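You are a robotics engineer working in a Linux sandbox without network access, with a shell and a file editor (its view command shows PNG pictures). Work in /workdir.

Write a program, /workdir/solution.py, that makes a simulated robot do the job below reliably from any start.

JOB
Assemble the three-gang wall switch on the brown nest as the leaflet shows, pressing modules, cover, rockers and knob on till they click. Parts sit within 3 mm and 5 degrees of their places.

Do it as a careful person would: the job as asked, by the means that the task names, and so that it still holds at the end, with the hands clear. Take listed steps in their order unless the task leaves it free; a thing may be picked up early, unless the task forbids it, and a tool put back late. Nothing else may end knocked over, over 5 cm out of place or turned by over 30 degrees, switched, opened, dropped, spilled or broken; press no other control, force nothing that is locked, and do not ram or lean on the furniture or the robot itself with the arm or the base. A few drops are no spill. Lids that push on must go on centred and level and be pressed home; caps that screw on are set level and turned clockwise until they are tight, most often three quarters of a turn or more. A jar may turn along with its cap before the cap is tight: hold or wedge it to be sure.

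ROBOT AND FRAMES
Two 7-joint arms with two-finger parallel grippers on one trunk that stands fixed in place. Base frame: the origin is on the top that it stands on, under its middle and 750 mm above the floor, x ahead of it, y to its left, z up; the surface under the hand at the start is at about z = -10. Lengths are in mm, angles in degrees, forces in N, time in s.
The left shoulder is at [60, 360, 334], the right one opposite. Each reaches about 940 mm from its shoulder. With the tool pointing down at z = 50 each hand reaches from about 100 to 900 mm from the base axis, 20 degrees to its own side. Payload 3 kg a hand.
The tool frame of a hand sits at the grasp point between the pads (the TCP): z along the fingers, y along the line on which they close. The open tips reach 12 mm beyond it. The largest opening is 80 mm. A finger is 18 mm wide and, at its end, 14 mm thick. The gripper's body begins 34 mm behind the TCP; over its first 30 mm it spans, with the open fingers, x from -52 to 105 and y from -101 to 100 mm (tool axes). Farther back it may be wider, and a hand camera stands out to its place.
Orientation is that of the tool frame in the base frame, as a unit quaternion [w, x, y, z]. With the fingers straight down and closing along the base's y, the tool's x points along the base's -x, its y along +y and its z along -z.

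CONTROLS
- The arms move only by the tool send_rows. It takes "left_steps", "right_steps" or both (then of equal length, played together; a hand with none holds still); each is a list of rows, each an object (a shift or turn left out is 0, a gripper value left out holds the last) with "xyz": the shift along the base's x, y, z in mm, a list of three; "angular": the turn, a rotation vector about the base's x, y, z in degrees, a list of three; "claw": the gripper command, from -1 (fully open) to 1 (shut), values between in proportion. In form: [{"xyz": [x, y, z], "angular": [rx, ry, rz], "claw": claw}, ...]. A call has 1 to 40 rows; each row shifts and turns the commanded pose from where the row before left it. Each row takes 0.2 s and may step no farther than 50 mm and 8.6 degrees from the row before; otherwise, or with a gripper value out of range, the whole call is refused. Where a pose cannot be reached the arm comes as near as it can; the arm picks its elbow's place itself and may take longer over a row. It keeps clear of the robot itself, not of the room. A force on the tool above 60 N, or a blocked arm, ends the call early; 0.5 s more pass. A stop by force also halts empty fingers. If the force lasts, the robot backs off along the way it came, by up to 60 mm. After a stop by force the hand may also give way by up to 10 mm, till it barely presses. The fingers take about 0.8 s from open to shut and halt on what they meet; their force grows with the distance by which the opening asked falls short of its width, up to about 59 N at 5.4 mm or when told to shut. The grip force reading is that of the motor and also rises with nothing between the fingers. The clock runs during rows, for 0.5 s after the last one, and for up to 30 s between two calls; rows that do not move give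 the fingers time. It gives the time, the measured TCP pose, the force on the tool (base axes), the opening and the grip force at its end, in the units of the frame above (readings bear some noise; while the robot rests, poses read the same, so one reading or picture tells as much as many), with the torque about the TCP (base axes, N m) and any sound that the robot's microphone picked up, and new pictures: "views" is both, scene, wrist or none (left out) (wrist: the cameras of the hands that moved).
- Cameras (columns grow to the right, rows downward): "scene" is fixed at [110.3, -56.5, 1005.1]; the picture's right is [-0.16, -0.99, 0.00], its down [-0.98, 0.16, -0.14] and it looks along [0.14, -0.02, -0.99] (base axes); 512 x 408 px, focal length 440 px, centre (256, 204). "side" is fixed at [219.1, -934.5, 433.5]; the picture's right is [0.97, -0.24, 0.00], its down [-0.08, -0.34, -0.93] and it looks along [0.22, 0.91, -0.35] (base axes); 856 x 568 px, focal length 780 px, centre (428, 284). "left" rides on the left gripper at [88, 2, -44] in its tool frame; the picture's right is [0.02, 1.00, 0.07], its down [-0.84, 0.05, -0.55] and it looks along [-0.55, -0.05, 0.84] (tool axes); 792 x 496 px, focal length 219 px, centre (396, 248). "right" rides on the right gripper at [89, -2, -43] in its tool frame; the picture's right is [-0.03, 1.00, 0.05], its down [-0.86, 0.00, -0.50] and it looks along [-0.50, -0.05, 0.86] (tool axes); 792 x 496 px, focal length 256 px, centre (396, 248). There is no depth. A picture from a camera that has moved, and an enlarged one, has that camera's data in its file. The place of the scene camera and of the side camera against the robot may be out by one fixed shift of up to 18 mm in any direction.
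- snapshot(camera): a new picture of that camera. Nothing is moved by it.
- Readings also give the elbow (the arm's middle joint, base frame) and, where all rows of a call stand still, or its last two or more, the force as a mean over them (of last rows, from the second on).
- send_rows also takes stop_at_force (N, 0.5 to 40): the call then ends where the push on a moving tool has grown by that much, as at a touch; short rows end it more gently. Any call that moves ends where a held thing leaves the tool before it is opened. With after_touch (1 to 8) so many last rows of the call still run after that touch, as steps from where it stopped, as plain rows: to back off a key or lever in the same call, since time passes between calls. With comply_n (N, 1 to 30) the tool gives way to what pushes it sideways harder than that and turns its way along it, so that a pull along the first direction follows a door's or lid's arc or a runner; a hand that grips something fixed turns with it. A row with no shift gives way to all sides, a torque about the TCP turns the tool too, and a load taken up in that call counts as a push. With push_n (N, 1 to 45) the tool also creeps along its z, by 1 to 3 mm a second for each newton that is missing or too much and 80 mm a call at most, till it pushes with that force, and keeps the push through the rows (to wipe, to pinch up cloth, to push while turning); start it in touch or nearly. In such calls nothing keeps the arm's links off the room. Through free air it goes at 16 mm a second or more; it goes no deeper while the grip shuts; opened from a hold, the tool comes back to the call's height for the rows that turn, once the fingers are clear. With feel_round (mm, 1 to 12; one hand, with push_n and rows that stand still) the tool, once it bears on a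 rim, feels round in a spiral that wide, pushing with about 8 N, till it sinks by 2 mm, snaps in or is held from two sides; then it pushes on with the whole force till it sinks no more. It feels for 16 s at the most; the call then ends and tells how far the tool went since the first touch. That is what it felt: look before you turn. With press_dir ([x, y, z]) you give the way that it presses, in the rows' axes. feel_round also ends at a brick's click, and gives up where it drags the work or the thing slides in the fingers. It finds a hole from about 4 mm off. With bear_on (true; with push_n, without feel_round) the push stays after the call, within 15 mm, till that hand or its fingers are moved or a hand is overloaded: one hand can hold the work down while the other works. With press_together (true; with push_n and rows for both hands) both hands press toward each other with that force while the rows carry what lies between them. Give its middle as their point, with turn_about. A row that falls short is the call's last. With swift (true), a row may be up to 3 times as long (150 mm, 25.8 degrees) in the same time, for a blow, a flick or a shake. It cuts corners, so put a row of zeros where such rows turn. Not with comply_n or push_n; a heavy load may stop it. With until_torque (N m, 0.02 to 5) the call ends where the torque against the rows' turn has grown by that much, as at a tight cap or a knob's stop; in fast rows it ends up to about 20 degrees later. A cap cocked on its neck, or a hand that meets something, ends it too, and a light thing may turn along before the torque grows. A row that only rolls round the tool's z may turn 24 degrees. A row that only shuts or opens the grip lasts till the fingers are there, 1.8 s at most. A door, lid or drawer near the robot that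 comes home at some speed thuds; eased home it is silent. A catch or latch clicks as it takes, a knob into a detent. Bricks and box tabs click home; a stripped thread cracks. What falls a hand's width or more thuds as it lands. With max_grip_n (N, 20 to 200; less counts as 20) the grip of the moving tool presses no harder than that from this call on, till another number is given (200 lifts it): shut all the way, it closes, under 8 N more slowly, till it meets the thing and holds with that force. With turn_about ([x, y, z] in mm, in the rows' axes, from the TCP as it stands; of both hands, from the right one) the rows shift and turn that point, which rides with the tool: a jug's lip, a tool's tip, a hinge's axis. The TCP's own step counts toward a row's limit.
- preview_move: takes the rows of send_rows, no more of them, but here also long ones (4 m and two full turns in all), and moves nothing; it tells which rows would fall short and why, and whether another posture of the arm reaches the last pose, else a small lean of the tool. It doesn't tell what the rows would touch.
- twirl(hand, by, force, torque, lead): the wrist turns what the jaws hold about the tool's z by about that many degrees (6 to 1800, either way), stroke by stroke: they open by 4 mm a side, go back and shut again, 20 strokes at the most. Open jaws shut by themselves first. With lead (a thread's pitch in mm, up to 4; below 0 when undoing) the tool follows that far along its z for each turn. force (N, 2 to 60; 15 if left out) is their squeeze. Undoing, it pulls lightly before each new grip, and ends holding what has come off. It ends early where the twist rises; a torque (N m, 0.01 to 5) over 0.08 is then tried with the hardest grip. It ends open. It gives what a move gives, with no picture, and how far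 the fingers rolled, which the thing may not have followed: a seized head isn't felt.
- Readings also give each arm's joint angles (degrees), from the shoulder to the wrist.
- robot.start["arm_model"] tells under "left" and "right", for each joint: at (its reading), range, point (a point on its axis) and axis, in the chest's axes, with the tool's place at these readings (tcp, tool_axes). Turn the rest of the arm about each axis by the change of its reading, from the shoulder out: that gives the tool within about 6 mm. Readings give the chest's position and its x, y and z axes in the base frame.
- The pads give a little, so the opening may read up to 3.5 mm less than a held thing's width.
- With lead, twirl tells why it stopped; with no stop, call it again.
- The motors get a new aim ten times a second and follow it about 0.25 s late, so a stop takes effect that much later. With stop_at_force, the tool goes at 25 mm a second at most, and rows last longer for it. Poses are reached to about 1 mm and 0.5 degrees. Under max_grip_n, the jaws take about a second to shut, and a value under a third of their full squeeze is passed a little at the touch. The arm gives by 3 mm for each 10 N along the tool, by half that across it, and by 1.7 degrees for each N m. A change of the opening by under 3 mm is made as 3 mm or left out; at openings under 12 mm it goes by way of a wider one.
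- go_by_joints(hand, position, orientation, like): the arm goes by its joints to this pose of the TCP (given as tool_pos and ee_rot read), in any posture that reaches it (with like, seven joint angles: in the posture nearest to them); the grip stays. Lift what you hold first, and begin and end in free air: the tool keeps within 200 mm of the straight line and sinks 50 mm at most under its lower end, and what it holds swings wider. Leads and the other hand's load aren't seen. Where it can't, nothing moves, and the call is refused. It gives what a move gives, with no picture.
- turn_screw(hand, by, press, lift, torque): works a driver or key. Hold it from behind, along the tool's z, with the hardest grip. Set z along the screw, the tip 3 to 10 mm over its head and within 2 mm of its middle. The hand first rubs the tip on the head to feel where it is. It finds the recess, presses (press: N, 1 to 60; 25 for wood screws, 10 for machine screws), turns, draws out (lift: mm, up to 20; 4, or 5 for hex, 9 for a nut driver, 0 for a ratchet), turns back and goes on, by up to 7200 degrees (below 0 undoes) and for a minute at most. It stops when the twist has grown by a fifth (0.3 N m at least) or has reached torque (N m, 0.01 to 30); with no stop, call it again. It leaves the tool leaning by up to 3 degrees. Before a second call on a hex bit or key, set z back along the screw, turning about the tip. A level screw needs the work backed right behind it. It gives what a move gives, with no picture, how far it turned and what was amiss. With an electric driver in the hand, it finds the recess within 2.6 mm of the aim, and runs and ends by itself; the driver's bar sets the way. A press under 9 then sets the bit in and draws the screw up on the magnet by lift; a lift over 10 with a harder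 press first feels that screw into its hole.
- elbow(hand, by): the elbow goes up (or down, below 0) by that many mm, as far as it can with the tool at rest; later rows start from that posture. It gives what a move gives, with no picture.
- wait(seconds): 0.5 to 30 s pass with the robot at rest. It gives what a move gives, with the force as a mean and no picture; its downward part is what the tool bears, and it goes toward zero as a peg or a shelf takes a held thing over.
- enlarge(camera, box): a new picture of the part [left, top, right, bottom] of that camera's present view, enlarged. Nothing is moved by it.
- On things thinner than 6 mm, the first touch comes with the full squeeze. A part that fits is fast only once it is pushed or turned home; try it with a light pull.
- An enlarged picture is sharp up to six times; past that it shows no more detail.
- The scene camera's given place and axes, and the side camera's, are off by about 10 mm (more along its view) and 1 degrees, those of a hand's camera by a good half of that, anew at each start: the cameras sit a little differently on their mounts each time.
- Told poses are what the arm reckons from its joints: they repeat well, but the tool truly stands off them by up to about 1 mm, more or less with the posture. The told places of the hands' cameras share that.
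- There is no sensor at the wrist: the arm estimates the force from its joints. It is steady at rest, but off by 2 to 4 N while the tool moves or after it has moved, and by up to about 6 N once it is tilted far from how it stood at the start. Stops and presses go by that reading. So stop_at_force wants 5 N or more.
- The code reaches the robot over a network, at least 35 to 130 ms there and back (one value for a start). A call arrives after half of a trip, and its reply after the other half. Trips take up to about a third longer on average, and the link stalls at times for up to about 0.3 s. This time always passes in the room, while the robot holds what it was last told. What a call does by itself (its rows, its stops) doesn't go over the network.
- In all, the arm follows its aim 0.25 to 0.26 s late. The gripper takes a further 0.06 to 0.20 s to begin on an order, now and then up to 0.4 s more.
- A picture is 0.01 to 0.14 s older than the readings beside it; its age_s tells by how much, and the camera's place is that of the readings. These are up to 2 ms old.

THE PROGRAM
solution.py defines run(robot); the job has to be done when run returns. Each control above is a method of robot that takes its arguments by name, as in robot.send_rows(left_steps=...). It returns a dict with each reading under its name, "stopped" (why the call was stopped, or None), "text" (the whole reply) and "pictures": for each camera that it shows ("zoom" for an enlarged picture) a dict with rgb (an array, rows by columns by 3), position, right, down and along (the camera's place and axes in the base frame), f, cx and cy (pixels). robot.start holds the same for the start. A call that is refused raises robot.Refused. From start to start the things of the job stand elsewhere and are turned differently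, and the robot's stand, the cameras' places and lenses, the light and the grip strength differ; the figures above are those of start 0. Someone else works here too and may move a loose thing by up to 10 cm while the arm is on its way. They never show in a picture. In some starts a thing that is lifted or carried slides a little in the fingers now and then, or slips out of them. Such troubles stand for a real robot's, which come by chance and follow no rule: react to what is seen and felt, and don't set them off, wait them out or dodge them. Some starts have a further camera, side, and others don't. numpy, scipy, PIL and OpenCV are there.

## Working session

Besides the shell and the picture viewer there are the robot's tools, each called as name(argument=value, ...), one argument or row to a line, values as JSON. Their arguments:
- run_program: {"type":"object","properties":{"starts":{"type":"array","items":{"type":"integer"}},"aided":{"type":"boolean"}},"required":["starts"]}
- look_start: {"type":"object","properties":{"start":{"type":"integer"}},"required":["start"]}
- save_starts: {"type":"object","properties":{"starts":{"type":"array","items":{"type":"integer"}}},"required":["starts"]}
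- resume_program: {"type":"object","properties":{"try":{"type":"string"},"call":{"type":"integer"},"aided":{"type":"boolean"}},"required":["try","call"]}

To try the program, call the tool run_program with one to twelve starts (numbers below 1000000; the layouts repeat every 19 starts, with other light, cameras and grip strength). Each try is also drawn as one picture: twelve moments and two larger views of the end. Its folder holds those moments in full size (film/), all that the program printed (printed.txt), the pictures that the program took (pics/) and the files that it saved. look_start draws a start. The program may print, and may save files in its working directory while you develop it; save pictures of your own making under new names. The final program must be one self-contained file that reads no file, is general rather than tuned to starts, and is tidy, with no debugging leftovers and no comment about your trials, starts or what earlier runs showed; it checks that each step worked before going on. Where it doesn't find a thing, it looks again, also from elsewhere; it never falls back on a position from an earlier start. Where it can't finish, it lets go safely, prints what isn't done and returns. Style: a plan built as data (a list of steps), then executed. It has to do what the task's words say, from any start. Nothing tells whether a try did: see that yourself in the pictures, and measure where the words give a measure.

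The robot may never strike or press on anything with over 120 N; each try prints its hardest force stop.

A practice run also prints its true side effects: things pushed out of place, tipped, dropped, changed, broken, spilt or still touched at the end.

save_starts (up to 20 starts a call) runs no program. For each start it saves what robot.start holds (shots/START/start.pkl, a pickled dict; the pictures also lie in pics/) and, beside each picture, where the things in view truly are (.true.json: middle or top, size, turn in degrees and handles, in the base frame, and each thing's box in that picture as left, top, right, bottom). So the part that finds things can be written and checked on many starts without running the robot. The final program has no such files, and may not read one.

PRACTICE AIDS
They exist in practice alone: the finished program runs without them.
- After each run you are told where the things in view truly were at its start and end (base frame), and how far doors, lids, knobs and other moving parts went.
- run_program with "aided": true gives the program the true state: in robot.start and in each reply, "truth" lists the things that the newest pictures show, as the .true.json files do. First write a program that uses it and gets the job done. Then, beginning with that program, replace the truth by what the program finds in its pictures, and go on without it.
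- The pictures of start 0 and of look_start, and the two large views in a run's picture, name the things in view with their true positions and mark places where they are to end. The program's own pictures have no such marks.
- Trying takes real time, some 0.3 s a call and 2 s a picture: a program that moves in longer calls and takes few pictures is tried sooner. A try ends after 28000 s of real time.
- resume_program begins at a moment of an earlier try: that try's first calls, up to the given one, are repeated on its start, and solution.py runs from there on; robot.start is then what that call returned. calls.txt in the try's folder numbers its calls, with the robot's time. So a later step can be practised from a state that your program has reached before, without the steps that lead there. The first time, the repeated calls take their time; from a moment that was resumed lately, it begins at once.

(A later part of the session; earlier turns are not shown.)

```bash
cd /workdir && cat src/i_scout.py src/g_bench.py
```

```text
# ----------------------------------------------------------------------------------------------
# Looking for things, and reading the leaflet
# ----------------------------------------------------------------------------------------------

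POSSIBLE, SURE, CERTAIN, PERFECT = 0.24, 0.38, 0.52, 0.7   # grades of how well edges and colours match
NEAR, ASLANT, FAR = 240, 265, 450   # the camera's distance for a close look, one from the side and a search
FLAT, LOOSE = (7, 7, 1, 0.7, 0.7, 7, 0), (6, 6, 8, 13, 13, 13, 0)   # how far a fit may shift, turn and grow
LOOK_YAWS = np.array([0, -50, 50, -100, 100])
OVERVIEWS = [pointing((380, y, 380), 0, 28) for y in (-460, -200, 60)]
STATIONS = [(340, -200), (340, 60), (340, -460), (340, 320), (200, -660), (520, -300), (520, 150),
            (150, -100), (150, 150), (450, -660), (300, 600)]

# Where the leaflet draws the three slots, left to right: the modules' tops and fronts in its
# third panel, and the finished switch from above.
MODULE_TOPS = np.array([(39.3, 218), (51.5, 214.5), (63.3, 210)])
MODULE_FRONTS = np.array([(34, 204.7), (45.7, 200.7), (57.3, 197.3)])
FROM_ABOVE = np.array([(136.7, 63.7), (151.3, 63.7), (166.3, 63.7)])
MODULE_LOOKS = {"light module": ((MODULE_TOPS, "black"), (MODULE_FRONTS, "black")),
                "dimmer module": ((MODULE_TOPS, "white"), (MODULE_FRONTS, "blue")),
                "heater module": ((MODULE_TOPS, "orange"), (MODULE_FRONTS, "orange"))}
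CAP_LOOKS = {"white rocker": ((FROM_ABOVE + (0, 3.5), "white"), (FROM_ABOVE - (0, 3.5), "white")),
             "red rocker": ((FROM_ABOVE + (0, 8), "red"), (FROM_ABOVE - (0, 8), "red")),
             "knob": ((FROM_ABOVE + (0, 2.5), "amber"), (FROM_ABOVE - (0, 2.5), "tan"))}


def on_leaflet(places):
    return apply(LEAFLET_FACE, np.insert(np.reshape(places, (-1, 2)).astype(float), 2, 0, 1))


def spot_leaflet(views, table):
    """The rough pose of the big white board that leans back, facing the robot."""
    inner = on_leaflet(lattice(np.linspace(-195, 195, 9), np.linspace(12, 260, 6)))
    outer = np.vstack([on_leaflet(lattice([-226, 226], np.linspace(12, 240, 6))),
                       on_leaflet(lattice(np.linspace(-195, 195, 9), [-20]))])
    points = np.vstack([inner, outer])
    weights = np.concatenate([np.full(len(inner), 1 / len(inner)), np.full(len(outer), -1 / len(outer))])
    pixels = lattice(*(np.arange(0.0, length, 4) for length in views[0].size))
    maps = [cv2.blur((likeness(view, pixels)["white"] - 0.5) * unexplained(view, pixels), (3, 3)) for view in views]
    tries = lattice(np.arange(250, 800, 25), np.arange(-600, 601, 25), np.arange(-140, -39, 10), [1.0]).reshape(-1, 4)
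    random = np.random.default_rng(0)
    for scatter in (1, 0.5, 0.25, 0):
        flat = (points[:, 0] + 1j * points[:, 1]) * tries[:, 3:] * np.exp(1j * np.radians(tries[:, 2:3]))
        world = np.stack([flat.real + tries[:, :1], flat.imag + tries[:, 1:2], table + points[:, 2] * tries[:, 3:]], -1)
        score = sum(ndimage.map_coordinates(white, np.moveaxis(view.project(world) / 4, -1, 0), order=0) @ weights
                    for white, view in zip(maps, views))
        best = tries[np.argsort(-score)[:20]]
        tries = np.repeat(best, 60, 0) + scatter * random.normal(0, [12, 12, 4, 0.04], (1200, 4))
    x, y, yaw, _ = tries.mean(0)
    return shift(x, y, table) @ turn(z=yaw)


def read_order(view, pose, looks):
    """Which of the named parts the leaflet shows in which slot, left to right; None if that is not clear."""
    slides = lattice(np.arange(-4, 5), np.arange(-4, 5)).reshape(-1, 1, 2)
    patch = lattice(np.linspace(-3, 3, 5), np.linspace(-1.5, 1.5, 5)).reshape(-1, 2)

    def match(place, colour):
        pixels = view.project(apply(pose, on_leaflet(place + slides + patch)))
        return likeness(view, pixels)[colour].reshape(len(slides), -1).mean(1)

    fits = {(name, slot): sum(match(places[slot], colour) for places, colour in marks)
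            for name, marks in looks.items() for slot in range(3)}
    (best, order), (second, _), *_ = sorted(((sum(fits[name, slot] for slot, name in enumerate(order)).max(), order)
                                             for order in itertools.permutations(looks)), reverse=True)
    return order if best > 2 and best > second + 0.3 else None


def best_of(fits):
    return max(fits, key=lambda fit: fit[0], default=(0, None))


def better(plain, other):
    """Of two fits, the plainer one unless the other matches clearly better."""
    return other if other[0] > max(1.15 * plain[0], SURE + 0.06) else plain


class Scout:
    """Keeps what is known of the bench in step with what the hands' cameras show."""

    def __init__(self, arms):
        self.arms, self.bench = arms, arms.bench
        self.overviews, self.searches = [], 0

    def view(self, but=None, points=None, margin=0.0):
        view = self.arms.active.look(points, margin)
        view.screens += self.bench.fixtures() + self.bench.plates + self.bench.small_things(but)
        return view

    def look_from(self, place, distance, yaws=LOOK_YAWS, tilts=(30, 45)):
        """Takes a camera to that distance from a place, looking down on it."""
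        mount = self.arms.active.mount
        poses = [pointing(place, yaw, tilt) @ shift(*-apply(mount, [0, 0, distance])) for yaw in yaws for tilt in tilts]
        self.arms.go_to_any(poses, np.linspace(0, 2, len(poses)))

    def survey(self):
        """Finds the leaflet and the bare mat from high over everything."""
        hand, bench, views = self.arms.active, self.bench, []
        for pose in OVERVIEWS:
            hand.move(pose, within=5)
            views.append(hand.look())
            bench.note_bare_mat(views[-1])
        self.overviews = views
        self.fit_leaflet(views, spot_leaflet(views, bench.table))

    def fit_leaflet(self, views, pose):
        leaflet = self.bench.leaflet
        pose = shift(z=self.bench.table - pose[2, 3]) @ rigid(pose)
        leaflet.pose, _ = max((fit_pose(views, leaflet.shape, pose @ grow(size), (18, 18, 0, 0, 0, 4, 4), 28)
                               for size in (0.93, 1.0, 1.07)), key=lambda fit: fit[1])
        self.bench.map_ground()

    def read_leaflet(self):
        """The modules and the parts that go on them, each from left to right."""
        leaflet = self.bench.leaflet
        for across, tilt in ((0, -10), (70, -5), (-50, -15), (110, 0)):
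            place = apply(leaflet.pose, [across, 0, 0]) + [0, 0, 350]
            self.arms.go_to_any([pointing(place, heading(leaflet.pose[:3, 1]) + yaw, tilt) for yaw in (0, -20, 20)],
                                np.array([0, 2, 2]))
            hand = self.arms.active
            self.fit_leaflet([*self.overviews, hand.look(apply(leaflet.pose, leaflet.shape.points), 25)], leaflet.pose)
            modules, caps = (read_order(hand.look(apply(leaflet.pose, on_leaflet(places)), 25), leaflet.pose, looks)
                             for places, looks in ((MODULE_TOPS, MODULE_LOOKS), (FROM_ABOVE, CAP_LOOKS)))
            if modules and caps and modules.index("dimmer module") == caps.index("knob"):
                return modules, caps
        raise Trouble("the leaflet could not be read")

    def judge(self, view, thing, poses, spread, reach):
        """The best fit from any of these poses, graded by its edges, its colours and whether it rests on something."""
        fits = [fit_pose([view], thing.shape, pose, spread, reach) for pose in poses]
        if spread == LOOSE:
            fits += [fit_pose([view], thing.shape, pose, spread, reach / 2) for pose, _ in fits]
        relief = self.bench.relief(thing)

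        def grounded(pose):
            points = apply(pose, thing.shape.edge_samples[0])
            amiss = max(self.bench.table - points[:, 2].min(), relief.headroom(points, 4) - max(thing.levels))
            return np.clip(1.5 - amiss / 6, 0, 1)

        return best_of((quality * agreement(view, thing.shape, pose) * grounded(pose), pose)
                       for pose, quality in fits if colours_fit(view, thing.shape, pose))

    def recognise(self, thing, place):
        """The likeliest pose of a thing that shows in front of a place, with how well it matches.

        A thing that has gone astray may lie on other things and lean in any way.
        """
        bench, shape, astray = self.bench, thing.shape, thing.last_place is not None
        slack = 0.6 * shape.radius + 4
        view = self.view(thing, place[None], 1.1 * shape.radius + slack)
        ray = np.array([view.on_level(view.project(place), bench.table + rise) for rise in range(70, 7, -2)])
        perch = ray[np.argmax(bench.relief(thing).headroom(ray[:, None], 2) < 9)] if astray else ray[-1]
        places = [view.on_level(view.project(place), ray[-1, 2] + level * bench.size) for level in thing.levels]
        places += [perch] if perch[2] > ray[-1, 2] + 3 else []
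        cutout = Cutout(view, shape, places[-1], slack)
        poses = [shape.resting(turn(z=yaw) @ turn(x=x, y=y) @ grow(bench.size), place, place[2] - 8)
                 for place in places for x, y in thing.rests
                 for yaw in range(0, 360 // thing.folds if (x + y) % 180 == 0 else 360, 12)]
        poses = cutout.likely(poses, lambda drawn: cutout.colour_match(drawn, 0.2), 0.38, 8)
        best = self.judge(view, thing, poses, thing.leeway, 4 + shape.radius / 10)
        if best[0] < CERTAIN and astray:
            attitudes = [turn(*vector) for vector in Rotation.random(1600, 0).as_rotvec(degrees=True)]
            poses = [shift(*perch) @ each @ grow(bench.size) @ shift(*-shape.middle)
                     for each in attitudes if thing.folds > 1 or each[2, 2] > 0]
            poses = cutout.likely(poses, lambda drawn: cutout.colour_match(drawn, 0.7) * cutout.outline_match(drawn),
                                  0.13, 12)
            best = better(best, self.judge(view, thing, poses, LOOSE, 7))
        return best if thing.folds > 1 or best[1] is None else (best[0], bench.facing_front(best[1]))

    def sightings(self, things, centre, reach):
        """What the camera may show of the things within reach of a place: grade, thing and pose, best first."""
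        bench, view, found = self.bench, self.view(), []
        bench.note_bare_mat(view)
        places = lattice(*(np.arange(-reach, reach, 2.0) + mid for mid in centre[:2]), [bench.table + 12])[:, :, 0]
        pixels = view.project(places)
        seen = likeness(view, pixels)
        for thing in things:
            clear = cv2.erode(unexplained(view, pixels).astype(np.float32), disc(1))
            cells = []
            for colour in thing.badge:
                best = patches(seen[colour] * clear, (1 - seen["mat"]) * clear, thing.shape.radius / 2)[:3]
                cells += [cell for cell in best if all(norm(np.subtract(cell, other)) > 4 for other in cells)]
            for cell in cells:
                score, pose = self.recognise(thing, places[cell])
                if score > SURE and view.hidden(apply(pose, thing.shape.points), self.arms.active.screens()).any():
                    score = SURE
                found += [(score, thing, pose)] if score > POSSIBLE else []
                if score > PERFECT:
                    view.screens.append((thing.shape, pose))
                    break
        return sorted(found, key=lambda sighting: -sighting[0])

    def confirm(self, thing, score, pose):
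        """The thing's pose if this sighting is beyond doubt or if two looks from different sides agree; else None."""
        looks, place = [], apply(pose, thing.shape.middle)
        for more in (True, True, False):
            if score > PERFECT or score > POSSIBLE and any(
                    max(score, grade) > SURE and thing.differ(pose, other) < 6 for grade, other in looks):
                return pose
            looks += [(score, pose)] if score > POSSIBLE else []
            if not more or score <= POSSIBLE and best_of(looks)[0] < SURE:
                break
            camera = self.arms.active.pose @ self.arms.active.mount
            with suppress(Trouble):
                self.look_from(place, ASLANT, heading(camera[:3, 3] - place) + LOOK_YAWS, (5, 20))
            score, pose = self.recognise(thing, place)
        return None

    def find(self, *wanted):
        """Looks for those things whose poses are not known, first near where they were, then all over the bench."""
        wanted = [thing for thing in wanted if thing.pose is None]
        self.searches += bool(wanted)
        lookouts = [(thing.last_place, distance, np.roll(LOOK_YAWS, self.searches) + spin)
                    for thing in wanted if thing.last_place is not None
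                    for distance, spin in ((NEAR, 0), (NEAR + 90, 180), (NEAR - 40, 90))]
        for place, distance, yaws in lookouts + [(station, FAR, LOOK_YAWS) for station in STATIONS]:
            missing = [thing for thing in wanted if thing.pose is None]
            if not missing:
                return
            with suppress(Trouble):
                self.look_from([*place[:2], self.bench.table], distance, yaws)
                for score, thing, pose in self.sightings(missing, place, 0.7 * distance):
                    if thing.pose is None and all(norm((other.middle - apply(pose, thing.shape.middle))[:2]) > 20
                                                  for other in missing if other.pose is not None):
                        thing.settle(self.confirm(thing, score, pose))
                self.bench.map_ground()

    def check(self, thing):
        """Measures a thing anew from close by; forgets its pose if it is not there."""
        view = self.view(thing, apply(thing.pose, thing.shape.points), 12)
        poses = [rigid(thing.pose) @ grow(self.bench.size)]
        score, pose = better(*(self.judge(view, thing, poses, spread, 9) for spread in (FLAT, LOOSE)))
        thing.settle(pose if score > SURE else None)
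        return thing.pose is not None

    def view_of_work(self, part, pose):
        """A close view of the nest's top and of a part that is supposed to be at this pose."""
        top = apply(self.bench.nest.pose, outline(80, 80, GRID_TOP))
        view = self.view(part, np.vstack([top, apply(pose, part.shape.points)]), 6)
        view.screens.append((part.shape, pose))
        return view

    def follow_work(self, view):
        """Moves the nest and the parts fitted so far to where this view shows them."""
        nest = self.bench.nest
        built = [thing for thing in self.bench.things.values() if thing.seated] or [nest]
        sights = [(view, thing.shape, lambda by, place=inv(nest.pose) @ thing.pose: nudge(nest.pose, by) @ place)
                  for thing in built]
        change, quality = align(sights, (3, 3, 2, 0, 0, 2, 0), 4)
        if quality < 0.3:
            raise Trouble("the work on the nest does not look as it should")
        correction = nudge(nest.pose, change) @ inv(nest.pose)
        for thing in {nest, *built}:
            thing.pose = correction @ thing.pose


# ----------------------------------------------------------------------------------------------
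# What is known of the bench
# ----------------------------------------------------------------------------------------------

CELL, COARSE, VOXEL = 2, 4, 8
LOW = 30    # the relief has tall things only up to this height
UNSEEN = 24     # how high a part reaches that has come to lie somewhere unnoticed
HANDY = (360, 0)    # where both hands work at ease
MAP_CORNER = np.array([-240, -1040])
MAP_PLACES = MAP_CORNER + CELL * lattice(np.arange(600) + 0.5, np.arange(1040) + 0.5)
COARSE_PLACES = MAP_PLACES[COARSE // 2::COARSE, COARSE // 2::COARSE]


def map_cells(points):
    cells = ((points[..., :2] - MAP_CORNER) / CELL).astype(int)
    return tuple(cells[..., axis].clip(0, MAP_PLACES.shape[axis] - 1) for axis in (0, 1))


def raise_map(heights, shape, pose):
    window = tuple(slice(cells.min(), cells.max() + 1) for cells in map_cells(apply(pose, shape.points)))
    tops = shape.heights(pose, MAP_PLACES[window].reshape(-1, 2))
    heights[window] = np.maximum(heights[window], tops.reshape(heights[window].shape))


class Relief:
    """How high things reach over each spot of the bench."""

    def __init__(self, heights):
        self.maps = {0: heights}

    def headroom(self, points, margin):
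        """How far the lowest of each set of points stays over all that stands within a margin of it."""
        if margin not in self.maps:
            self.maps[margin] = cv2.dilate(self.maps[0], disc(margin / CELL))
        return (points[..., 2] - self.maps[margin][map_cells(points)]).min(-1)


class Bench:
    def __init__(self, hands):
        self.things = make_things()
        self.nest = self.things["nest"]
        self.stand = Thing("stand", stand_shape())
        self.leaflet = Thing("leaflet", leaflet_shape())
        self.table, self.size = -10.0, 0.98
        self.robot_parts = [(POST, np.eye(4))] + [(ARM_BASE, shift(*hand.shoulder[:2])) for hand in hands]
        self.plates = [(ARM_PLATE, shift(*hand.shoulder[:2])) for hand in hands]
        self.keep_off = [((0, 0), 0, 500, 40)]  # upright capsules: place, low end, high end and radius
        self.keep_off += [(hand.shoulder[:2], low, hand.shoulder[2], radius)
                          for hand in hands for low, radius in ((0, 90), (hand.shoulder[2], 120))]
        self.bare = np.zeros(COARSE_PLACES.shape[:2], bool)     # where the mat or a small thing has been seen
        self.ground = self.distances = None

    def fixtures(self):
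        return self.robot_parts + ([] if self.leaflet.pose is None else [(EASEL, self.leaflet.pose)])

    def small_things(self, but=None):
        return [(thing.shape, thing.pose) for thing in (*self.things.values(), self.stand)
                if thing.pose is not None and thing is not but]

    def facing_front(self, pose):
        return max(pose, pose @ turn(z=180), key=lambda each: each[:3, 1] @ self.leaflet.pose[:3, 1])

    def note_bare_mat(self, view):
        pixels = view.project(np.insert(COARSE_PLACES, 2, self.table, -1))
        bare = (likeness(view, pixels)["mat"] > 0.6) & unexplained(view, pixels)
        self.bare |= ndimage.binary_opening(bare, np.ones((3, 3)))

    def map_ground(self):
        """Maps what stays put. Whatever hides the mat and is not known counts as a stack of boxes."""
        ground = np.full(MAP_PLACES.shape[:2], self.table, np.float32)
        for shape, pose in self.fixtures():
            raise_map(ground, shape, pose)
        self.ground = ground
        heights = self.relief().maps[0]
        self.bare |= ndimage.binary_dilation((heights > ground + 1)[::COARSE, ::COARSE])
        for shape, pose in self.plates:
            raise_map(heights, shape, shift(z=20) @ pose)
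        known = heights[::COARSE, ::COARSE] > self.table + 1
        clutter = ndimage.binary_opening(~self.bare & ~ndimage.binary_dilation(known, disc(3)), disc(2))
        clutter = ndimage.binary_dilation(clutter, disc(2)) & ~self.bare & ~known
        ground[clutter.repeat(COARSE, 0).repeat(COARSE, 1)] = self.table + 135
        self.ground = np.minimum(ground, np.float32(self.table + LOW))
        levels = VOXEL * np.arange(0.5, 80)
        air = ground[COARSE // 2::COARSE, COARSE // 2::COARSE, None] < np.maximum(levels, self.table + 1)
        self.distances = VOXEL * (ndimage.distance_transform_edt(air) - 0.5)
        for place, low, high, radius in self.keep_off:
            gaps = np.hypot(norm(COARSE_PLACES - place)[..., None], levels - levels.clip(low, high))
            self.distances = np.minimum(self.distances, gaps - radius)

    def room(self, points, radius=0):
        """How far each set of balls stays from all tall things and, if they have a radius, over all low ones."""
        voxels = np.moveaxis((points - [*MAP_CORNER, 0]) / VOXEL - 0.5, -1, 0)
        gaps = ndimage.map_coordinates(self.distances, voxels, order=1, mode="nearest")
        return (np.minimum(gaps, points[..., 2] - self.table - 20) if radius else gaps).min(-1) - radius

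    def relief(self, but=None, floor=0):
        heights = np.maximum(self.ground, np.float32(self.table + floor))
        for shape, pose in self.small_things(but):
            raise_map(heights, shape, pose)
        return Relief(heights)

    def relief_of(self, shape, pose):
        heights = np.full_like(self.ground, self.table)
        raise_map(heights, shape, pose)
        return Relief(heights)

    def free_spots(self, part, count):
        """Some places on the bare mat, between the part and the nest, where it can be set down."""
        rise = self.relief(part).maps[0][::COARSE, ::COARSE] - self.table
        room = VOXEL * ndimage.distance_transform_edt(rise < 1)
        cost = (0.15 * norm(COARSE_PLACES - part.last_place[:2]) + 0.2 * norm(COARSE_PLACES - self.nest.middle[:2])
                + 0.2 * norm(COARSE_PLACES - HANDY) + 1.5 * np.maximum(220 - self.distances[..., 15], 0))
        cost[room < part.shape.radius + 32] = np.inf
        spots = []
        while len(spots) < count and np.isfinite(cost.min()):
            spots.append(COARSE_PLACES[np.unravel_index(cost.argmin(), cost.shape)])
            cost[norm(COARSE_PLACES - spots[-1]) < 130] = np.inf
        return spots
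```

```bash
cd /workdir && cat src/c_fit.py; sed -n 1,231p src/f_hand.py
```

```text
# ----------------------------------------------------------------------------------------------
# Fitting shapes to pictures
# ----------------------------------------------------------------------------------------------


class View:
    """A picture with its camera's pose (x right, y down, z ahead), the shapes that screen parts of it,
    its colour cast and the tint that the mat has in it."""

    def __init__(self, rgb, pose, focal, centre, screens=(), cast=0.0, mat=None):
        self.rgb, self.pose, self.focal, self.cast, self.mat = rgb, pose, focal, cast, mat
        self.centre, self.screens = np.array(centre, float), list(screens)
        self.size = np.array(rgb.shape[1::-1])
        self.slopes = {}

    def project(self, points):
        seen = apply(inv(self.pose), points)
        return self.centre + self.focal * seen[..., :2] / np.maximum(seen[..., 2:], 1e-3)

    def rays(self, pixels):
        flat = (np.asarray(pixels, float) - self.centre) / self.focal
        return np.concatenate([flat, np.ones_like(flat[..., :1])], -1) @ self.pose[:3, :3].T

    def on_level(self, pixels, z):
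        rays = self.rays(pixels)
        return self.pose[:3, 3] + rays * (z - self.pose[2, 3]) / np.minimum(rays[..., 2:], -1e-3)

    def pixels_per_mm(self, point):
        return self.focal / max(apply(inv(self.pose), point)[2], 1.0)

    def contains(self, pixels, margin=0):
        return np.all((pixels >= margin) & (pixels <= self.size - 1 - margin), -1)

    def hidden(self, points, screens):
        covered = np.zeros(len(points), bool)
        for shape, pose in screens:
            origin = apply(inv(pose), self.pose[:3, 3])
            rays = apply(inv(pose), points) - origin
            near = norm(np.cross(rays, shape.middle - origin)) < shape.radius * norm(rays)
            if near.any():
                covered[near] |= shape.cast(origin, rays[near])[0] < 1 - 0.3 / norm(rays[near])
        return covered

    @cached_property
    def smooth(self):
        return cv2.GaussianBlur(self.rgb.astype(np.float32), (0, 0), np.clip(self.focal / 800, 0.6, 1.5))

    def tones(self, pixels):
        """Red over green, blue over green and lightness, as logarithms, less the camera's cast."""
        columns, rows = np.moveaxis(np.clip(pixels + 0.5, 0, self.size - 1).astype(int), -1, 0)
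        channels = np.moveaxis(self.smooth[rows, columns] + 4, -1, 0)
        red, green, blue = np.log(np.maximum(channels, 0.22 * channels.max(0)))
        return np.stack([red - green, blue - green, (red + green + blue) / 3], -1) - self.cast

    def slope(self, blur):
        """The colour steps along the picture's columns and rows, at this blur in pixels."""
        if blur not in self.slopes:
            tone = np.log(cv2.GaussianBlur(self.rgb.astype(np.float32), (0, 0), 0.7) + 20)
            tone = cv2.GaussianBlur(tone, (0, 0), blur)
            gain = np.hypot(blur, 1.0) * 2.5 / 8
            self.slopes[blur] = [gain * cv2.Sobel(tone, cv2.CV_32F, *axis) for axis in ((1, 0), (0, 1))]
        return self.slopes[blur]


def trace(view, shape, pose, pixels):
    """For each pixel, the depth at which it shows the shape and the index of that solid; or inf and -1."""
    back = inv(pose)
    origin, rays = apply(back, view.pose[:3, 3]), view.rays(pixels) @ back[:3, :3].T
    near = norm(np.cross(rays, shape.middle - origin)) < shape.radius * norm(rays)
    depths, solids = np.full(near.shape, np.inf), np.full(near.shape, -1)
    if near.any():
        depths[near], solids[near] = shape.cast(origin, rays[near])
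    return depths, np.where(np.isfinite(depths), solids, -1)


def render(view, shape, pose, pixels):
    return trace(view, shape, pose, pixels)[1]


def sample(image, pixels):
    pixels = pixels.astype(np.float32)
    return cv2.remap(image, pixels[..., 0], pixels[..., 1], cv2.INTER_LINEAR)


class EdgeProbe:
    """The edges that one view shows across the visible edges of a shape at a supposed pose."""

    def __init__(self, view, shape, pose, reach, grain):
        self.view = view
        points, tangents, normals = shape.edge_samples
        facing = np.einsum("nij,nj->ni", normals, apply(inv(pose), view.pose[:3, 3]) - points) > 0
        rim = facing[:, 0] != facing[:, 1]
        bend = np.einsum("ni,ni->n", normals[:, 0], normals[:, 1])
        world = apply(pose, points)
        use = (rim | (bend < 0.9)) & view.contains(view.project(world), 4)
        others = [screen for screen in view.screens if screen[0] is not shape]
        use[use] = ~view.hidden(world[use], [(shape, pose), *others])
        self.index = np.flatnonzero(use)
        self.points = points[use]
        if not use.any():
            return
        self.pixels = view.project(world[use])
        along = view.project(apply(pose, self.points + 0.1 * tangents[use])) - self.pixels
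        self.scale = view.pixels_per_mm(apply(pose, shape.middle))
        self.weight = np.clip(norm(along) / (0.1 * self.scale), 0.05, 1)
        along /= norm(along)[:, None] + 1e-9
        self.across = along[:, ::-1] * [1, -1]
        sides = [render(view, shape, pose, self.pixels + side * self.scale * self.across) for side in (-0.2, 0.2)]
        self.weight *= np.where(np.minimum(*sides) < 0, 1.0, 0.4)
        blur = max(0.7, round(2 * grain * self.scale) / 2)
        pace = max(0.5, blur / 2)
        count = int(reach * self.scale / pace) + 3
        self.pace = pace / self.scale
        self.offsets = np.arange(-count, count + 1) * self.pace
        line = self.pixels[:, None] + self.scale * self.offsets[:, None] * self.across[:, None]
        taps = np.linspace(-0.4, 0.4, 5) * shape.spacing * self.scale
        dx, dy = (np.mean([sample(image, line + tap * along[:, None]) for tap in taps], 0)
                  for image in view.slope(blur))
        step, skew = (norm(dx * way[:, None, :1] + dy * way[:, None, 1:]) for way in (self.across, along))
        before, after = np.roll(step, 1, 1), np.roll(step, -1, 1)
        peak = (step > before) & (step >= after)
        peak[:, [0, -1]] = False
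        strength = step ** 2 / (step ** 2 + 0.12 ** 2) * np.clip(1 - 4 * (skew / (step + 1e-6)) ** 2, 0, 1)
        self.strength = np.where(peak, strength, 0)
        bow = np.minimum(before - 2 * step + after, -1e-6)
        self.places = self.offsets + self.pace * np.clip((before - after) / (2 * bow), -0.5, 0.5)

    def moves(self, pose):
        """How far each sample moves across its edge if the shape has this pose."""
        pixels = self.view.project(apply(pose, self.points))
        return np.einsum("ni,ni->n", pixels - self.pixels, self.across) / self.scale

    def support(self, width):
        """For each sample and offset, how near and how clear the next edge is."""
        taps = np.arange(-int(3 * width / self.pace), int(3 * width / self.pace) + 1) * self.pace
        return np.exp(ndimage.grey_dilation(np.log(self.strength + 1e-3), mode="nearest",
                                            structure=-0.5 * (taps[None] / width) ** 2))

    def nearest(self, moves, width):
        """The likeliest edge for each sample: its offset and its support."""
        support = self.strength * np.exp(-0.5 * ((self.places - moves[:, None]) / width) ** 2)
        best = (np.arange(len(moves)), support.argmax(1))
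        return self.places[best], support[best]


def align(sights, spread, reach):
    """Finds the small correction that best lays shapes' edges onto the edges in pictures.

    sights: (view, shape, function from the correction to the shape's pose) for each shape seen.
    spread: how large each entry of the correction may be; reach: how far edges may be off, in mm.
    Returns the correction and the share of the edges that the pictures bear out.
    """
    return max((align_within(sights, np.array(spread, float), share, share * reach) for share in (0.25, 1)),
               key=lambda fit: fit[1])


def align_within(sights, spread, share, reach):
    """Searches that share of the spread at random, then refines the best correction in ever finer stages."""
    free = np.flatnonzero(spread)
    value, quality = np.zeros(len(spread)), 0.0
    random = np.random.default_rng(0)
    for stage, span in enumerate((reach, max(reach / 3, 1.0), 1.0)):
        probes, slopes = [], []
        for view, shape, pose_at in sights:
            probe = EdgeProbe(view, shape, pose_at(value), span, min(span / 8, 0.1 + span / 25))
            if len(probe.points):
                probes.append(probe)
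                slopes.append(np.stack([100 * probe.moves(pose_at(value + 0.01 * spread * unit))
                                        for unit in np.eye(len(spread))[free]], 1))
        if not probes:
            return value, 0.0
        slope, weight = np.vstack(slopes), np.concatenate([probe.weight for probe in probes])
        fine = max(0.2, 0.8 / max(probe.scale for probe in probes))
        change = np.zeros(len(free))
        if stage == 0:
            tries = np.vstack([change, random.uniform(-share, share, (int(4000 * share), len(free)))])
            for width, scatter in ((span / 5, 0.25), (span / 7, 0.15), (span / 10, 0.08), (span / 14, 0)):
                score = np.zeros(len(tries))
                for probe, part in zip(probes, slopes):
                    support = probe.support(max(width, fine)) * probe.weight[:, None]
                    support[:, [0, -1]] = 0
                    cell = ((part @ tries.T - probe.offsets[0]) / probe.pace + 0.5).astype(int)
                    score += np.take_along_axis(support, cell.clip(0, support.shape[1] - 1), 1).sum(0)
                best = tries[np.argsort(-score)[:30]]
                change = best[0]
                tries = np.vstack([best, np.repeat(best, 50, 0)
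                                   + random.normal(0, share * scatter, (1500, len(free)))])
        for width in np.geomspace(max(span / 8, 1.5 * fine), max(span / 16, fine), 6):
            found = [probe.nearest(part @ change, width) for probe, part in zip(probes, slopes)]
            places, support = (np.concatenate(column) for column in zip(*found))
            trust = slope.T * (weight * support / (4 * width ** 2))
            change = np.linalg.solve(trust @ slope + np.eye(len(free)),
                                     trust @ places - value[free] / spread[free])
            quality = weight @ support / weight.sum()
        value[free] += change * spread[free]
    return value, quality


def fit_pose(views, shape, pose, spread, reach):
    """The pose near the given one at which the views show the shape, and how well they do."""
    value, quality = align([(view, shape, lambda by: nudge(pose, by)) for view in views], spread, reach)
    return nudge(pose, value), quality


# ----------------------------------------------------------------------------------------------
# The hands and their cameras
# ----------------------------------------------------------------------------------------------

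TIP, PAD_MIDDLE = 11.94, 3.25


class Trouble(Exception):
    """Something did not go as planned."""


class Refusal(Trouble):
    """The robot would not carry out a call."""


class Link:
    """The robot's controls, its latest readings and the number of clicks that it has heard."""

    def __init__(self, robot):
        self.robot, self.readings, self.clicks = robot, dict(robot.start), 0

    def call(self, control, **arguments):
        try:
            reply = getattr(self.robot, control)(**arguments)
        except self.robot.Refused as refusal:
            raise Refusal(f"{control} was refused: {refusal}") from refusal
        self.readings.update(reply)
        self.clicks += any(sound in str(reply.get("heard")) for sound in ("snap", "click"))
        return reply


def camera_pose(picture):
    return frame(picture["position"], [picture[axis] for axis in ("right", "down", "along")])


def finger_poses(opening):
    return [turn(z=yaw) @ shift(y=opening / 2) for yaw in (0, 180)]


def finger_points(opening):
    tip = lattice(np.linspace(-8.7, 8.7, 7), np.linspace(0, 14.36, 6), [TIP]).reshape(-1, 3)
    points = np.vstack([tip, FINGER.points, FINGER.edge_samples[0][::7], KNUCKLE.points])
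    return np.vstack([apply(pose, points) for pose in finger_poses(opening)])


def row(a, b):
    return {"xyz": (b[:3, 3] - a[:3, 3]).tolist(), "angular": turn_between(a, b).tolist()}


def apart(a, b):
    """How far two poses lie apart, a degree counting as a millimetre."""
    return max(norm(a[:3, 3] - b[:3, 3]), norm(turn_between(a, b)))


class Hand:
    def __init__(self, link, side):
        self.link, self.side = link, side
        start = link.readings
        self.chain = Chain(start["arm_model"][side], frame(start["chest position"], start["chest axes"]))
        self.shoulder = self.chain.points[0]
        outward = np.sign(self.shoulder[1])
        self.parking = pointing(self.shoulder + [190, 260 * outward, 46], 45 * outward)
        self.bulge = self.shoulder + [58, -39 * outward, 0]     # the end of the parked arm's shoulder joint
        self.lens = start["pictures"][side]
        self.told_mount = self.mount = inv(self.pose) @ camera_pose(self.lens)
        self.casts, self.mat = {side: 0.0, "zoom": 0.0}, None
        self.shunned = []   # tool poses that did not work out

    def reading(self, name):
        return np.array(self.link.readings[f"{self.side}_{name}"])

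    @property
    def pose(self):
        return frame(self.reading("tool_pos"), Rotation.from_quat(np.roll(self.reading("ee_rot"), -1)).as_matrix().T)

    @property
    def opening(self):
        return float(self.reading("width"))

    def send(self, rows, **options):
        """Plays the rows and tells why they were stopped, if they were."""
        for first in range(0, len(rows), 40):
            reply = self.link.call("send_rows", **{f"{self.side}_steps": rows[first:first + 40]}, **options)
            if reply["stopped"]:
                return reply["stopped"]
        return None

    def rows(self, poses, pace):
        rows = []
        for a, b in itertools.pairwise([self.pose, *poses]):
            count = int(max(norm(b[:3, 3] - a[:3, 3]) / pace, norm(turn_between(a, b)) / 8.4)) + 1
            rows += [row(a, blend(a, b, 1 / count))] * count
        return rows

    def move(self, *poses, pace=35, within=2.0):
        """Goes through the poses in free air and comes to rest at the last one."""
        stopped = self.send(self.rows(poses, pace) + [{}])
        for _ in range(3):
            if stopped or apart(self.pose, poses[-1]) <= within:
                break
            stopped = self.send(self.rows(poses[-1:], pace))
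        if stopped:
            raise Trouble(stopped)
        if apart(self.pose, poses[-1]) > within + 2:
            raise Trouble(f"the {self.side} hand fell short of its aim")

    def line_up(self, pose, points, within):
        """Corrects the hand till these points of the tool frame stand right over where the pose has them."""
        for tolerance in np.linspace(within, 2.2 * within, 12):
            if norm((apply(pose, points) - apply(self.pose, points))[:, :2]).max() < tolerance:
                return
            self.send([row(self.pose, blend(self.pose, shift(z=self.pose[2, 3] - pose[2, 3]) @ pose, 0.8))])

    def feel_toward(self, poses, pace, force):
        """Goes through the poses till the push has grown by that force; tells whether it touched."""
        return self.send(self.rows(poses, pace), stop_at_force=force) is not None

    def push_down(self, force, floor, drag=0.0):
        """Goes down slowly, yielding sideways, till something clicks or the push or the height is reached.

        drag: a level shift to make as soon as the tool bears on something.
        """
        clicks, at_rest, push = self.link.clicks, self.reading("ft_force"), np.zeros(3)
        for _ in range(40):
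            if self.link.clicks > clicks or push[2] > force or self.pose[2, 3] < floor + 0.5:
                return
            aside = 0.06 * push[:2] * (push[2] > 8)
            if push[2] > 4:
                aside, drag = aside + drag, 0.0
            if self.send([{"xyz": (np.append(aside, max(floor - self.pose[2, 3], -1.6)) / 4).tolist()}] * 4):
                return
            push = self.reading("ft_force") - at_rest

    def rise(self, height):
        self.send(self.rows([shift(z=height) @ self.pose], 20))

    def swing(self, postures, stride):
        """Goes straight up to the first posture and by its joints through the others. Tells whether it could."""
        first, last = self.chain.state(postures[[0, -1]])[0]
        if apart(self.pose, first) > 10:
            self.move(first, pace=20, within=np.inf)
        if apart(self.pose, first) < 15:
            for start, goal in itertools.pairwise(postures):
                if not self.hop(start, goal, stride):
                    break
        return apart(self.pose, last) < 15

    def hop(self, start, goal, stride):
        """Goes from one posture to another and tells whether it could.

        A hop that is far or is refused is made by halves, and at last by rows.
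        """
        span, middle, tool = np.abs(goal - start).max(), (start + goal) / 2, self.chain.tool_at(goal)
        if span < 70 and apart(self.pose, tool) < stride:
            quaternion = np.roll(Rotation.from_matrix(tool[:3, :3]).as_quat(), 1)
            with suppress(Refusal):
                reply = self.link.call("go_by_joints", hand=self.side, position=tool[:3, 3].tolist(),
                                       orientation=quaternion.tolist(), like=goal.tolist())
                if reply["stopped"]:
                    raise Trouble(reply["stopped"])
                return True
        if span > 12:
            return self.hop(start, middle, stride) and self.hop(middle, goal, stride)
        self.move(tool, pace=15, within=np.inf)
        return apart(self.pose, tool) < 15

    def can_reach(self, pose):
        preview = self.link.call("preview_move", **{f"{self.side}_steps": self.rows([pose], 30)})
        return "every row is in reach" in preview["text"]

    def set_opening(self, opening):
        if abs(opening - self.opening) > 1:
            self.send([{"claw": float(np.clip(1 - opening / 40, -1, 1))}, {}], max_grip_n=30)

    def holds(self):
        """Whether something stays between the shut fingers."""
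        self.send([{}] * 5)
        return self.opening > 3

    def screens(self):
        fingers = [(shape, self.pose @ pose) for pose in finger_poses(self.opening) for shape in (FINGER, KNUCKLE)]
        return [*fingers, (PALM, self.pose)]

    def view(self, picture, tool, cast=0.0):
        return View(picture["rgb"], tool @ self.mount, picture["f"], (picture["cx"] - 0.5, picture["cy"] - 0.5),
                    self.screens(), cast, self.mat)

    def look(self, points=None, margin=0.0):
        """A new view from the hand's camera, enlarged to these points and a margin if they are given."""
        if points is None:
            name, reply = self.side, self.link.call("snapshot", camera=self.side)
        else:
            whole = self.view(self.lens, self.pose)
            pixels = whole.project(np.vstack([points + margin * way for way in (*np.eye(3), *-np.eye(3))]))
            pixels = np.clip(pixels, 0, whole.size)
            half = whole.size / 2 * np.clip((np.ptp(pixels, axis=0) / whole.size).max(), 1 / 6, 1)
            centre = np.clip((pixels.min(0) + pixels.max(0)) / 2, half, whole.size - half)
            corners = np.concatenate([centre - half, centre + half]).round().astype(int).tolist()
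            name, reply = "zoom", self.link.call("enlarge", camera=self.side, box=corners)
        picture = reply["pictures"][name]
        return self.view(picture, camera_pose(picture) @ inv(self.told_mount), self.casts[name])

    def calibrate(self):
        """Finds how the camera truly sits, and its colour cast, from the fingers seen against the mat."""
        sights = []
        for opening, groups in ((80, (slice(0, 1), slice(1, 2))), (30, (slice(0, 2),))):
            self.set_opening(opening)
            fingers = finger_poses(self.opening)
            for group in groups:
                view = self.look(np.vstack([apply(self.pose @ pose, FINGER.points) for pose in fingers[group]]), 14)
                view.pose, view.screens = np.eye(4), []
                sights += [(view, FINGER, lambda by, pose=pose: inv(nudge(self.told_mount, by)) @ pose)
                           for pose in fingers]
        correction, quality = align(sights, (14, 14, 14, 1.2, 1.2, 1.2, 0), 14)
        if quality < 0.45:
            return False
        self.mount = nudge(self.told_mount, correction)
        whole, part = self.look(), sights[-1][0]
        part.pose = whole.pose
        pixels = lattice(*(np.arange(0.0, length, 3) for length in whole.size)).reshape(-1, 2)
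        white = np.any([render(whole, FINGER, self.pose @ pose, pixels) > 0 for pose in fingers], 0)
        whole.cast = np.median(whole.tones(pixels[white]), 0)
        tones = whole.tones(pixels)
        mat = np.median(tones[(tones[:, 0] < -0.15) & (tones[:, 0] + tones[:, 1] < -0.25)], 0)
        whole.cast[2] += mat[2]
        same_pixels = whole.project(part.pose[:3, 3] + part.rays(pixels))
        self.casts = {self.side: whole.cast, "zoom": np.median(part.tones(pixels) - whole.tones(same_pixels), 0)}
        self.mat = mat[:2]
        return True
```

```bash
cd /workdir && cat src/d_colour.py; sed -n '/^class Convex/,$p' src/a_geom.py
```

```text
# ----------------------------------------------------------------------------------------------
# Finding things by their colours
# ----------------------------------------------------------------------------------------------

# The palest and the deepest tint of each colour, and its range of lightness against the mat's.
COLOURS = {
    "teal": ((-0.9, -0.06), (-1.5, -0.15), (-0.4, 1.2)),
    "black": ((0.06, -0.05), (-0.06, 0.08), (-2.5, -0.25)),
    "grey": ((0.06, -0.05), (-0.08, 0.1), (-0.6, 0.6)),
    "steel": ((0.08, -0.08), (-0.08, 0.08), (-0.3, 1.3)),
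    "white": ((0.08, -0.1), (-0.08, 0.06), (0.0, 2.5)),
    "orange": ((0.56, -0.42), (0.72, -0.88), (-1.1, 1.2)),
    "amber": ((0.3, -0.4), (0.46, -1.1), (-1.3, 1.5)),
    "red": ((0.4, -0.05), (1.55, -0.08), (-1.3, 1.2)),
    "blue": ((-0.18, 0.34), (-0.65, 0.68), (-1.2, 1.0)),
    "tan": ((0.12, -0.2), (0.26, -0.65), (-0.8, 1.3)),
    "brown": ((0.28, -0.1), (0.6, -0.36), (-1.6, 0.4)),
}
METALS = {"grey", "steel"}
NEUTRAL = METALS | {"black", "white"}
MARKS = {"amber": 0, "blue": 0.15, "tan": 0.1}  # colours that have to show once they make up this share of a shape


def likeness(view, pixels):
    """For each colour and the mat, how well the pixels pass for it, from 0 to 1."""
    colours = {**COLOURS, "mat": (0.5 * view.mat, 1.5 * view.mat, (-1.6, 0.8))}
    tones, misfits = view.tones(pixels), []
    for pale, deep, (darkest, lightest) in colours.values():
        way, tint = np.subtract(deep, pale), tones[..., :2] - pale
        along = np.clip(tint @ way / (way @ way), 0, 1)[..., None] * way
        light = tones[..., 2] - np.clip(tones[..., 2], darkest, lightest)
        misfits.append((norm(tint - along) / (0.06 + 0.12 * norm(along + pale))) ** 2 + (light / 0.2) ** 2)
    least = np.min(misfits, 0)
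    return dict(zip(colours, np.exp((least - misfits) / 2 - (least / 12) ** 2).astype(np.float32)))


def unexplained(view, pixels):
    """Which pixels show something other than the shapes that the view is known to have in it.

    On bare metal, that is also what is lighter or much darker than the rest of it.
    """
    seen, light = likeness(view, pixels), view.tones(pixels)[..., 2]
    traces = [trace(view, shape, pose, pixels) for shape, pose in view.screens]
    nearest = np.min([depths for depths, _ in traces], 0)
    clear, odd = np.ones(light.shape, bool), np.zeros(light.shape, bool)
    for (shape, _), (depths, solids) in zip(view.screens, traces):
        colours = {solid.colour for solid in shape.solids}
        colours |= NEUTRAL if colours & NEUTRAL else set()
        fits = None in colours or np.max([seen[colour] for colour in colours], 0) > 0.15
        clear &= ~(fits & (solids >= 0))
        for index, solid in enumerate(shape.solids):
            metal = (solids == index) & (depths == nearest) & (solid.colour in METALS)
            if metal.any():
                contrast = light - np.median(light[metal])
                odd |= metal & ((contrast > 0.15) | (contrast < -0.55))
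    return (clear | odd) & view.contains(pixels)


def bearings(dx, dy, faint):
    """Steps in a picture as vectors at twice their angle, about one long unless they are fainter than that."""
    doubled = np.stack([dx * dx - dy * dy, 2 * dx * dy], -1).sum(-2)
    return doubled / (norm(doubled)[..., None] + faint ** 2)


def correlate(image, pattern):
    return cv2.matchTemplate(image.astype(np.float32), pattern.astype(np.float32), cv2.TM_CCORR)


class Cutout:
    """A coarse part of a view, in which a shape may lie with its middle within some slack of a place."""

    def __init__(self, view, shape, place, slack):
        self.view, self.shape = view, shape
        cell = shape.radius / 19
        self.steps = int(slack / cell)
        self.pitch = cell * view.pixels_per_mm(place) * norm(view.rays(view.project(place)))
        offsets = self.pitch * np.arange(-23 - self.steps, 24 + self.steps)
        self.pixels = view.project(place) + lattice(offsets, offsets)
        self.clear, self.seen = unexplained(view, self.pixels), likeness(view, self.pixels)

    @cached_property
    def new_edges(self):
        """The view's edges, less those of the shapes that it is known to have in it."""
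        depths, solids = np.swapaxes([trace(self.view, *screen, self.pixels) for screen in self.view.screens], 0, 1)
        labels = 100 * depths.argmin(0) + np.take_along_axis(solids, depths.argmin(0)[None], 0)[0]
        new = (ndimage.morphological_gradient(labels, 3) == 0) & self.view.contains(self.pixels)
        slopes = (sample(image, self.pixels) for image in self.view.slope(max(0.7, round(self.pitch) / 2)))
        return bearings(*slopes, 0.05) * new[..., None]

    def draw(self, pose):
        window = slice(self.steps, self.steps + 47)
        return render(self.view, self.shape, pose, self.pixels[window, window])

    def colour_match(self, drawn, credit):
        """How well a drawn shape's colours match, from 0 to 1, for each slide.

        Pixels that other things may account for match with the given credit.
        """
        colours = np.array([solid.colour for solid in self.shape.solids] + [""])
        inside, own = drawn >= 0, np.max([self.seen[colour] for colour in colours[:-1]], 0) * self.clear
        halo = cv2.dilate(inside.astype(np.uint8), disc(2)) > ndimage.binary_fill_holes(inside)
        hits = sum(correlate(np.where(self.clear, self.seen[colour], credit), colours[drawn] == colour)
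                   for colour in set(colours[:-1]))
        return hits / (inside.sum() + 1 + correlate(own, halo))

    def outline_match(self, drawn):
        """How well a drawn shape's outline matches, up to 1, for each slide."""
        mask = cv2.GaussianBlur((drawn >= 0).astype(np.float32), (0, 0), 0.5)[..., None]
        rim = bearings(*(ndimage.sobel(mask, axis) for axis in (0, 1)), 40)
        return correlate(self.new_edges, rim) / (norm(rim).sum() + 3)

    def slid(self, pose, scores):
        """The best of the scores, and the pose slid to where it has that one."""
        slide = np.array(np.unravel_index(scores.argmax(), scores.shape)) - self.steps
        middle = apply(pose, self.shape.middle)
        moved = self.view.on_level(self.view.project(middle) + self.pitch * slide, middle[2])
        return float(scores.max()), shift(*(moved - middle)) @ pose

    def likely(self, poses, match, least, count):
        """A few unlike ones of these poses, slid to where they match best."""
        matches = sorted((self.slid(pose, match(self.draw(pose))) for pose in poses), key=lambda each: -each[0])
        chosen = []
        for score, pose in matches:
            if len(chosen) < count and score > max(least, 0.75 * matches[0][0]) and all(
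                    norm(turn_between(rigid(pose), rigid(other))) > 20 or abs(pose[2, 3] - other[2, 3]) > 5
                    for other in chosen):
                chosen.append(pose)
        return chosen


def agreement(view, shape, pose):
    """How well the colours of a shape at this pose match the view; less if most of it would be hidden.

    Colours that other things may account for count the more, the more its outline is its own.
    """
    in_sight = 1 - view.hidden(apply(pose, shape.edge_samples[0][::3]), view.screens).mean()
    cutout = Cutout(view, shape, apply(pose, shape.middle), 0)
    drawn = cutout.draw(pose)
    credit = min(0.55 + cutout.outline_match(drawn).item(), 0.95)
    return cutout.colour_match(drawn, credit).item() * min(in_sight / 0.4, 1)


def colours_fit(view, shape, pose):
    """Whether the view has the shape's colours where nothing hides it, even on small coloured marks."""
    corners, camera = view.project(apply(pose, shape.points)), view.pose[:3, 3]
    pixels = lattice(*np.linspace(corners.min(0), corners.max(0), 70).T).reshape(-1, 2)
    depths, solids = trace(view, shape, pose, pixels)
    shown = np.isfinite(depths) & view.contains(pixels)
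    others = [screen for screen in view.screens if screen[0] is not shape]
    shown[shown] = ~view.hidden(camera + view.rays(pixels[shown]) * depths[shown, None], others)
    seen, colours = likeness(view, pixels[shown]), np.array([solid.colour for solid in shape.solids])[solids[shown]]
    fits = np.array([seen[colour][index] > 0.1 for index, colour in enumerate(colours)])
    marks = [fits[colours == colour] for colour, share in MARKS.items()
             if np.sum(colours == colour) > max(share * len(fits), 24)]
    return fits.sum() > 0.45 * len(fits) and all(mark.mean() > 0.2 for mark in marks)


def patches(match, others, radius):
    """The cells of a map, best first, around which a patch of about this radius stands alone."""
    contrast = cv2.GaussianBlur(match, (0, 0), 0.5 * radius) - cv2.GaussianBlur(others, (0, 0), 1.1 * radius)
    cells = np.argwhere((contrast == cv2.dilate(contrast, disc(radius))) & (contrast > 0.06))
    return sorted(map(tuple, cells), key=lambda cell: -contrast[cell])


class Convex:
    """The convex hull of some points, with its face planes and its edges."""

    def __init__(self, points, colour=None):
        self.points, self.colour = np.array(points, float), colour
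        hull = ConvexHull(self.points)
        self.planes = np.unique(hull.equations.round(5), axis=0)
        self.edges = []
        for face, neighbours in enumerate(hull.neighbors):
            for corner, other in enumerate(neighbours):
                normals = hull.equations[[face, other], :3]
                if face < other and normals[0] @ normals[1] < 0.998:
                    self.edges.append((np.delete(hull.simplices[face], corner), normals))

    def span(self, origin, rays, swell=0.0):
        """Where rays from one origin enter and leave, in units of their length."""
        rate = self.planes[:, :3] @ rays.T
        rate[np.abs(rate) < 1e-9] = 1e-9
        at = -(self.planes[:, :3] @ origin + self.planes[:, 3] - swell)[:, None] / rate
        return np.where(rate < 0, at, 0).max(0), np.where(rate > 0, at, np.inf).min(0)

    def distance(self, points):
        """A lower bound of the points' distance; negative inside."""
        return (points @ self.planes[:, :3].T + self.planes[:, 3]).max(-1)


class Shape:
    """A union of convex solids, less some convex holes."""

    def __init__(self, solids, holes=(), spacing=1.5):
        self.solids, self.holes, self.spacing = list(solids), list(holes), spacing
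        self.points = np.vstack([solid.points for solid in self.solids])
        self.low, self.high = self.points.min(0), self.points.max(0)
        self.middle = (self.low + self.high) / 2
        self.radius = norm(self.points - self.middle).max()

    def moved(self, pose):
        def each(bodies):
            return [Convex(apply(pose, body.points), body.colour) for body in bodies]
        return Shape(each(self.solids), each(self.holes), self.spacing)

    def cast(self, origin, rays):
        """For each ray, where it first meets the shape (inf if never) and which solid that is."""
        gaps = [hole.span(origin, rays, 0.01) for hole in self.holes]
        hits = []
        for solid in self.solids:
            enter, leave = solid.span(origin, rays)
            for begin, end in gaps * 2:
                enter = np.where((begin <= enter) & (enter < end), end, enter)
            hits.append(np.where(enter < leave, enter, np.inf))
        return np.min(hits, 0), np.argmin(hits, 0)

    def heights(self, pose, places):
        """How high the shape at this pose reaches over some places; -inf beside it."""
        above = np.append(pose[:2, 3], 1e5)
        rays = np.column_stack([places, np.zeros(len(places))]) - above
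        return 1e5 * (1 - self.cast(apply(inv(pose), above), rays @ inv(pose)[:3, :3].T)[0])

    def resting(self, attitude, place, level):
        """The pose with this attitude that has its middle over a place and its lowest point at a level."""
        pose = shift(*(place[:2] - apply(attitude, self.middle)[:2])) @ attitude
        return shift(z=level - apply(pose, self.points)[:, 2].min()) @ pose

    @cached_property
    def edge_samples(self):
        """Points along all edges, with the edge's direction and the normals of its two faces."""
        points, tangents, normals = [], [], []
        for body in self.solids + self.holes:
            for ends, pair in body.edges:
                a, b = body.points[ends]
                length = norm(b - a)
                count = int(length / self.spacing + 0.6)
                for share in (np.arange(count) + 0.5) / max(count, 1):
                    points.append(a + share * (b - a))
                    tangents.append((b - a) / length)
                    normals.append(pair)
        points = np.array(points)
        real = np.ones(len(points), bool)
        for hole in self.holes:
            real &= hole.distance(points) > -0.02
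        return points[real], np.array(tangents)[real], np.array(normals)[real]


def outline(width, length, z, radius=0.0, at=(0, 0), steps=4):
    """The corners of a level rectangle, rounded if a radius is given."""
    points = []
    for sx, sy in itertools.product((-1, 1), repeat=2):
        for angle in np.linspace(0, np.pi / 2, steps + 1) if radius else [0]:
            points.append([at[0] + sx * (width / 2 - radius + radius * np.cos(angle)),
                           at[1] + sy * (length / 2 - radius + radius * np.sin(angle)), z])
    return points


def circle(diameter, z, at=(0, 0), steps=16):
    angles = np.arange(steps) * 2 * np.pi / steps
    return [[at[0] + diameter / 2 * np.cos(a), at[1] + diameter / 2 * np.sin(a), z] for a in angles]


def block(width, length, low, high, radius=0.0, at=(0, 0)):
    return outline(width, length, low, radius, at) + outline(width, length, high, radius, at)


def rod(diameter, low, high, at=(0, 0), steps=16):
    return circle(diameter, low, at, steps) + circle(diameter, high, at, steps)
```

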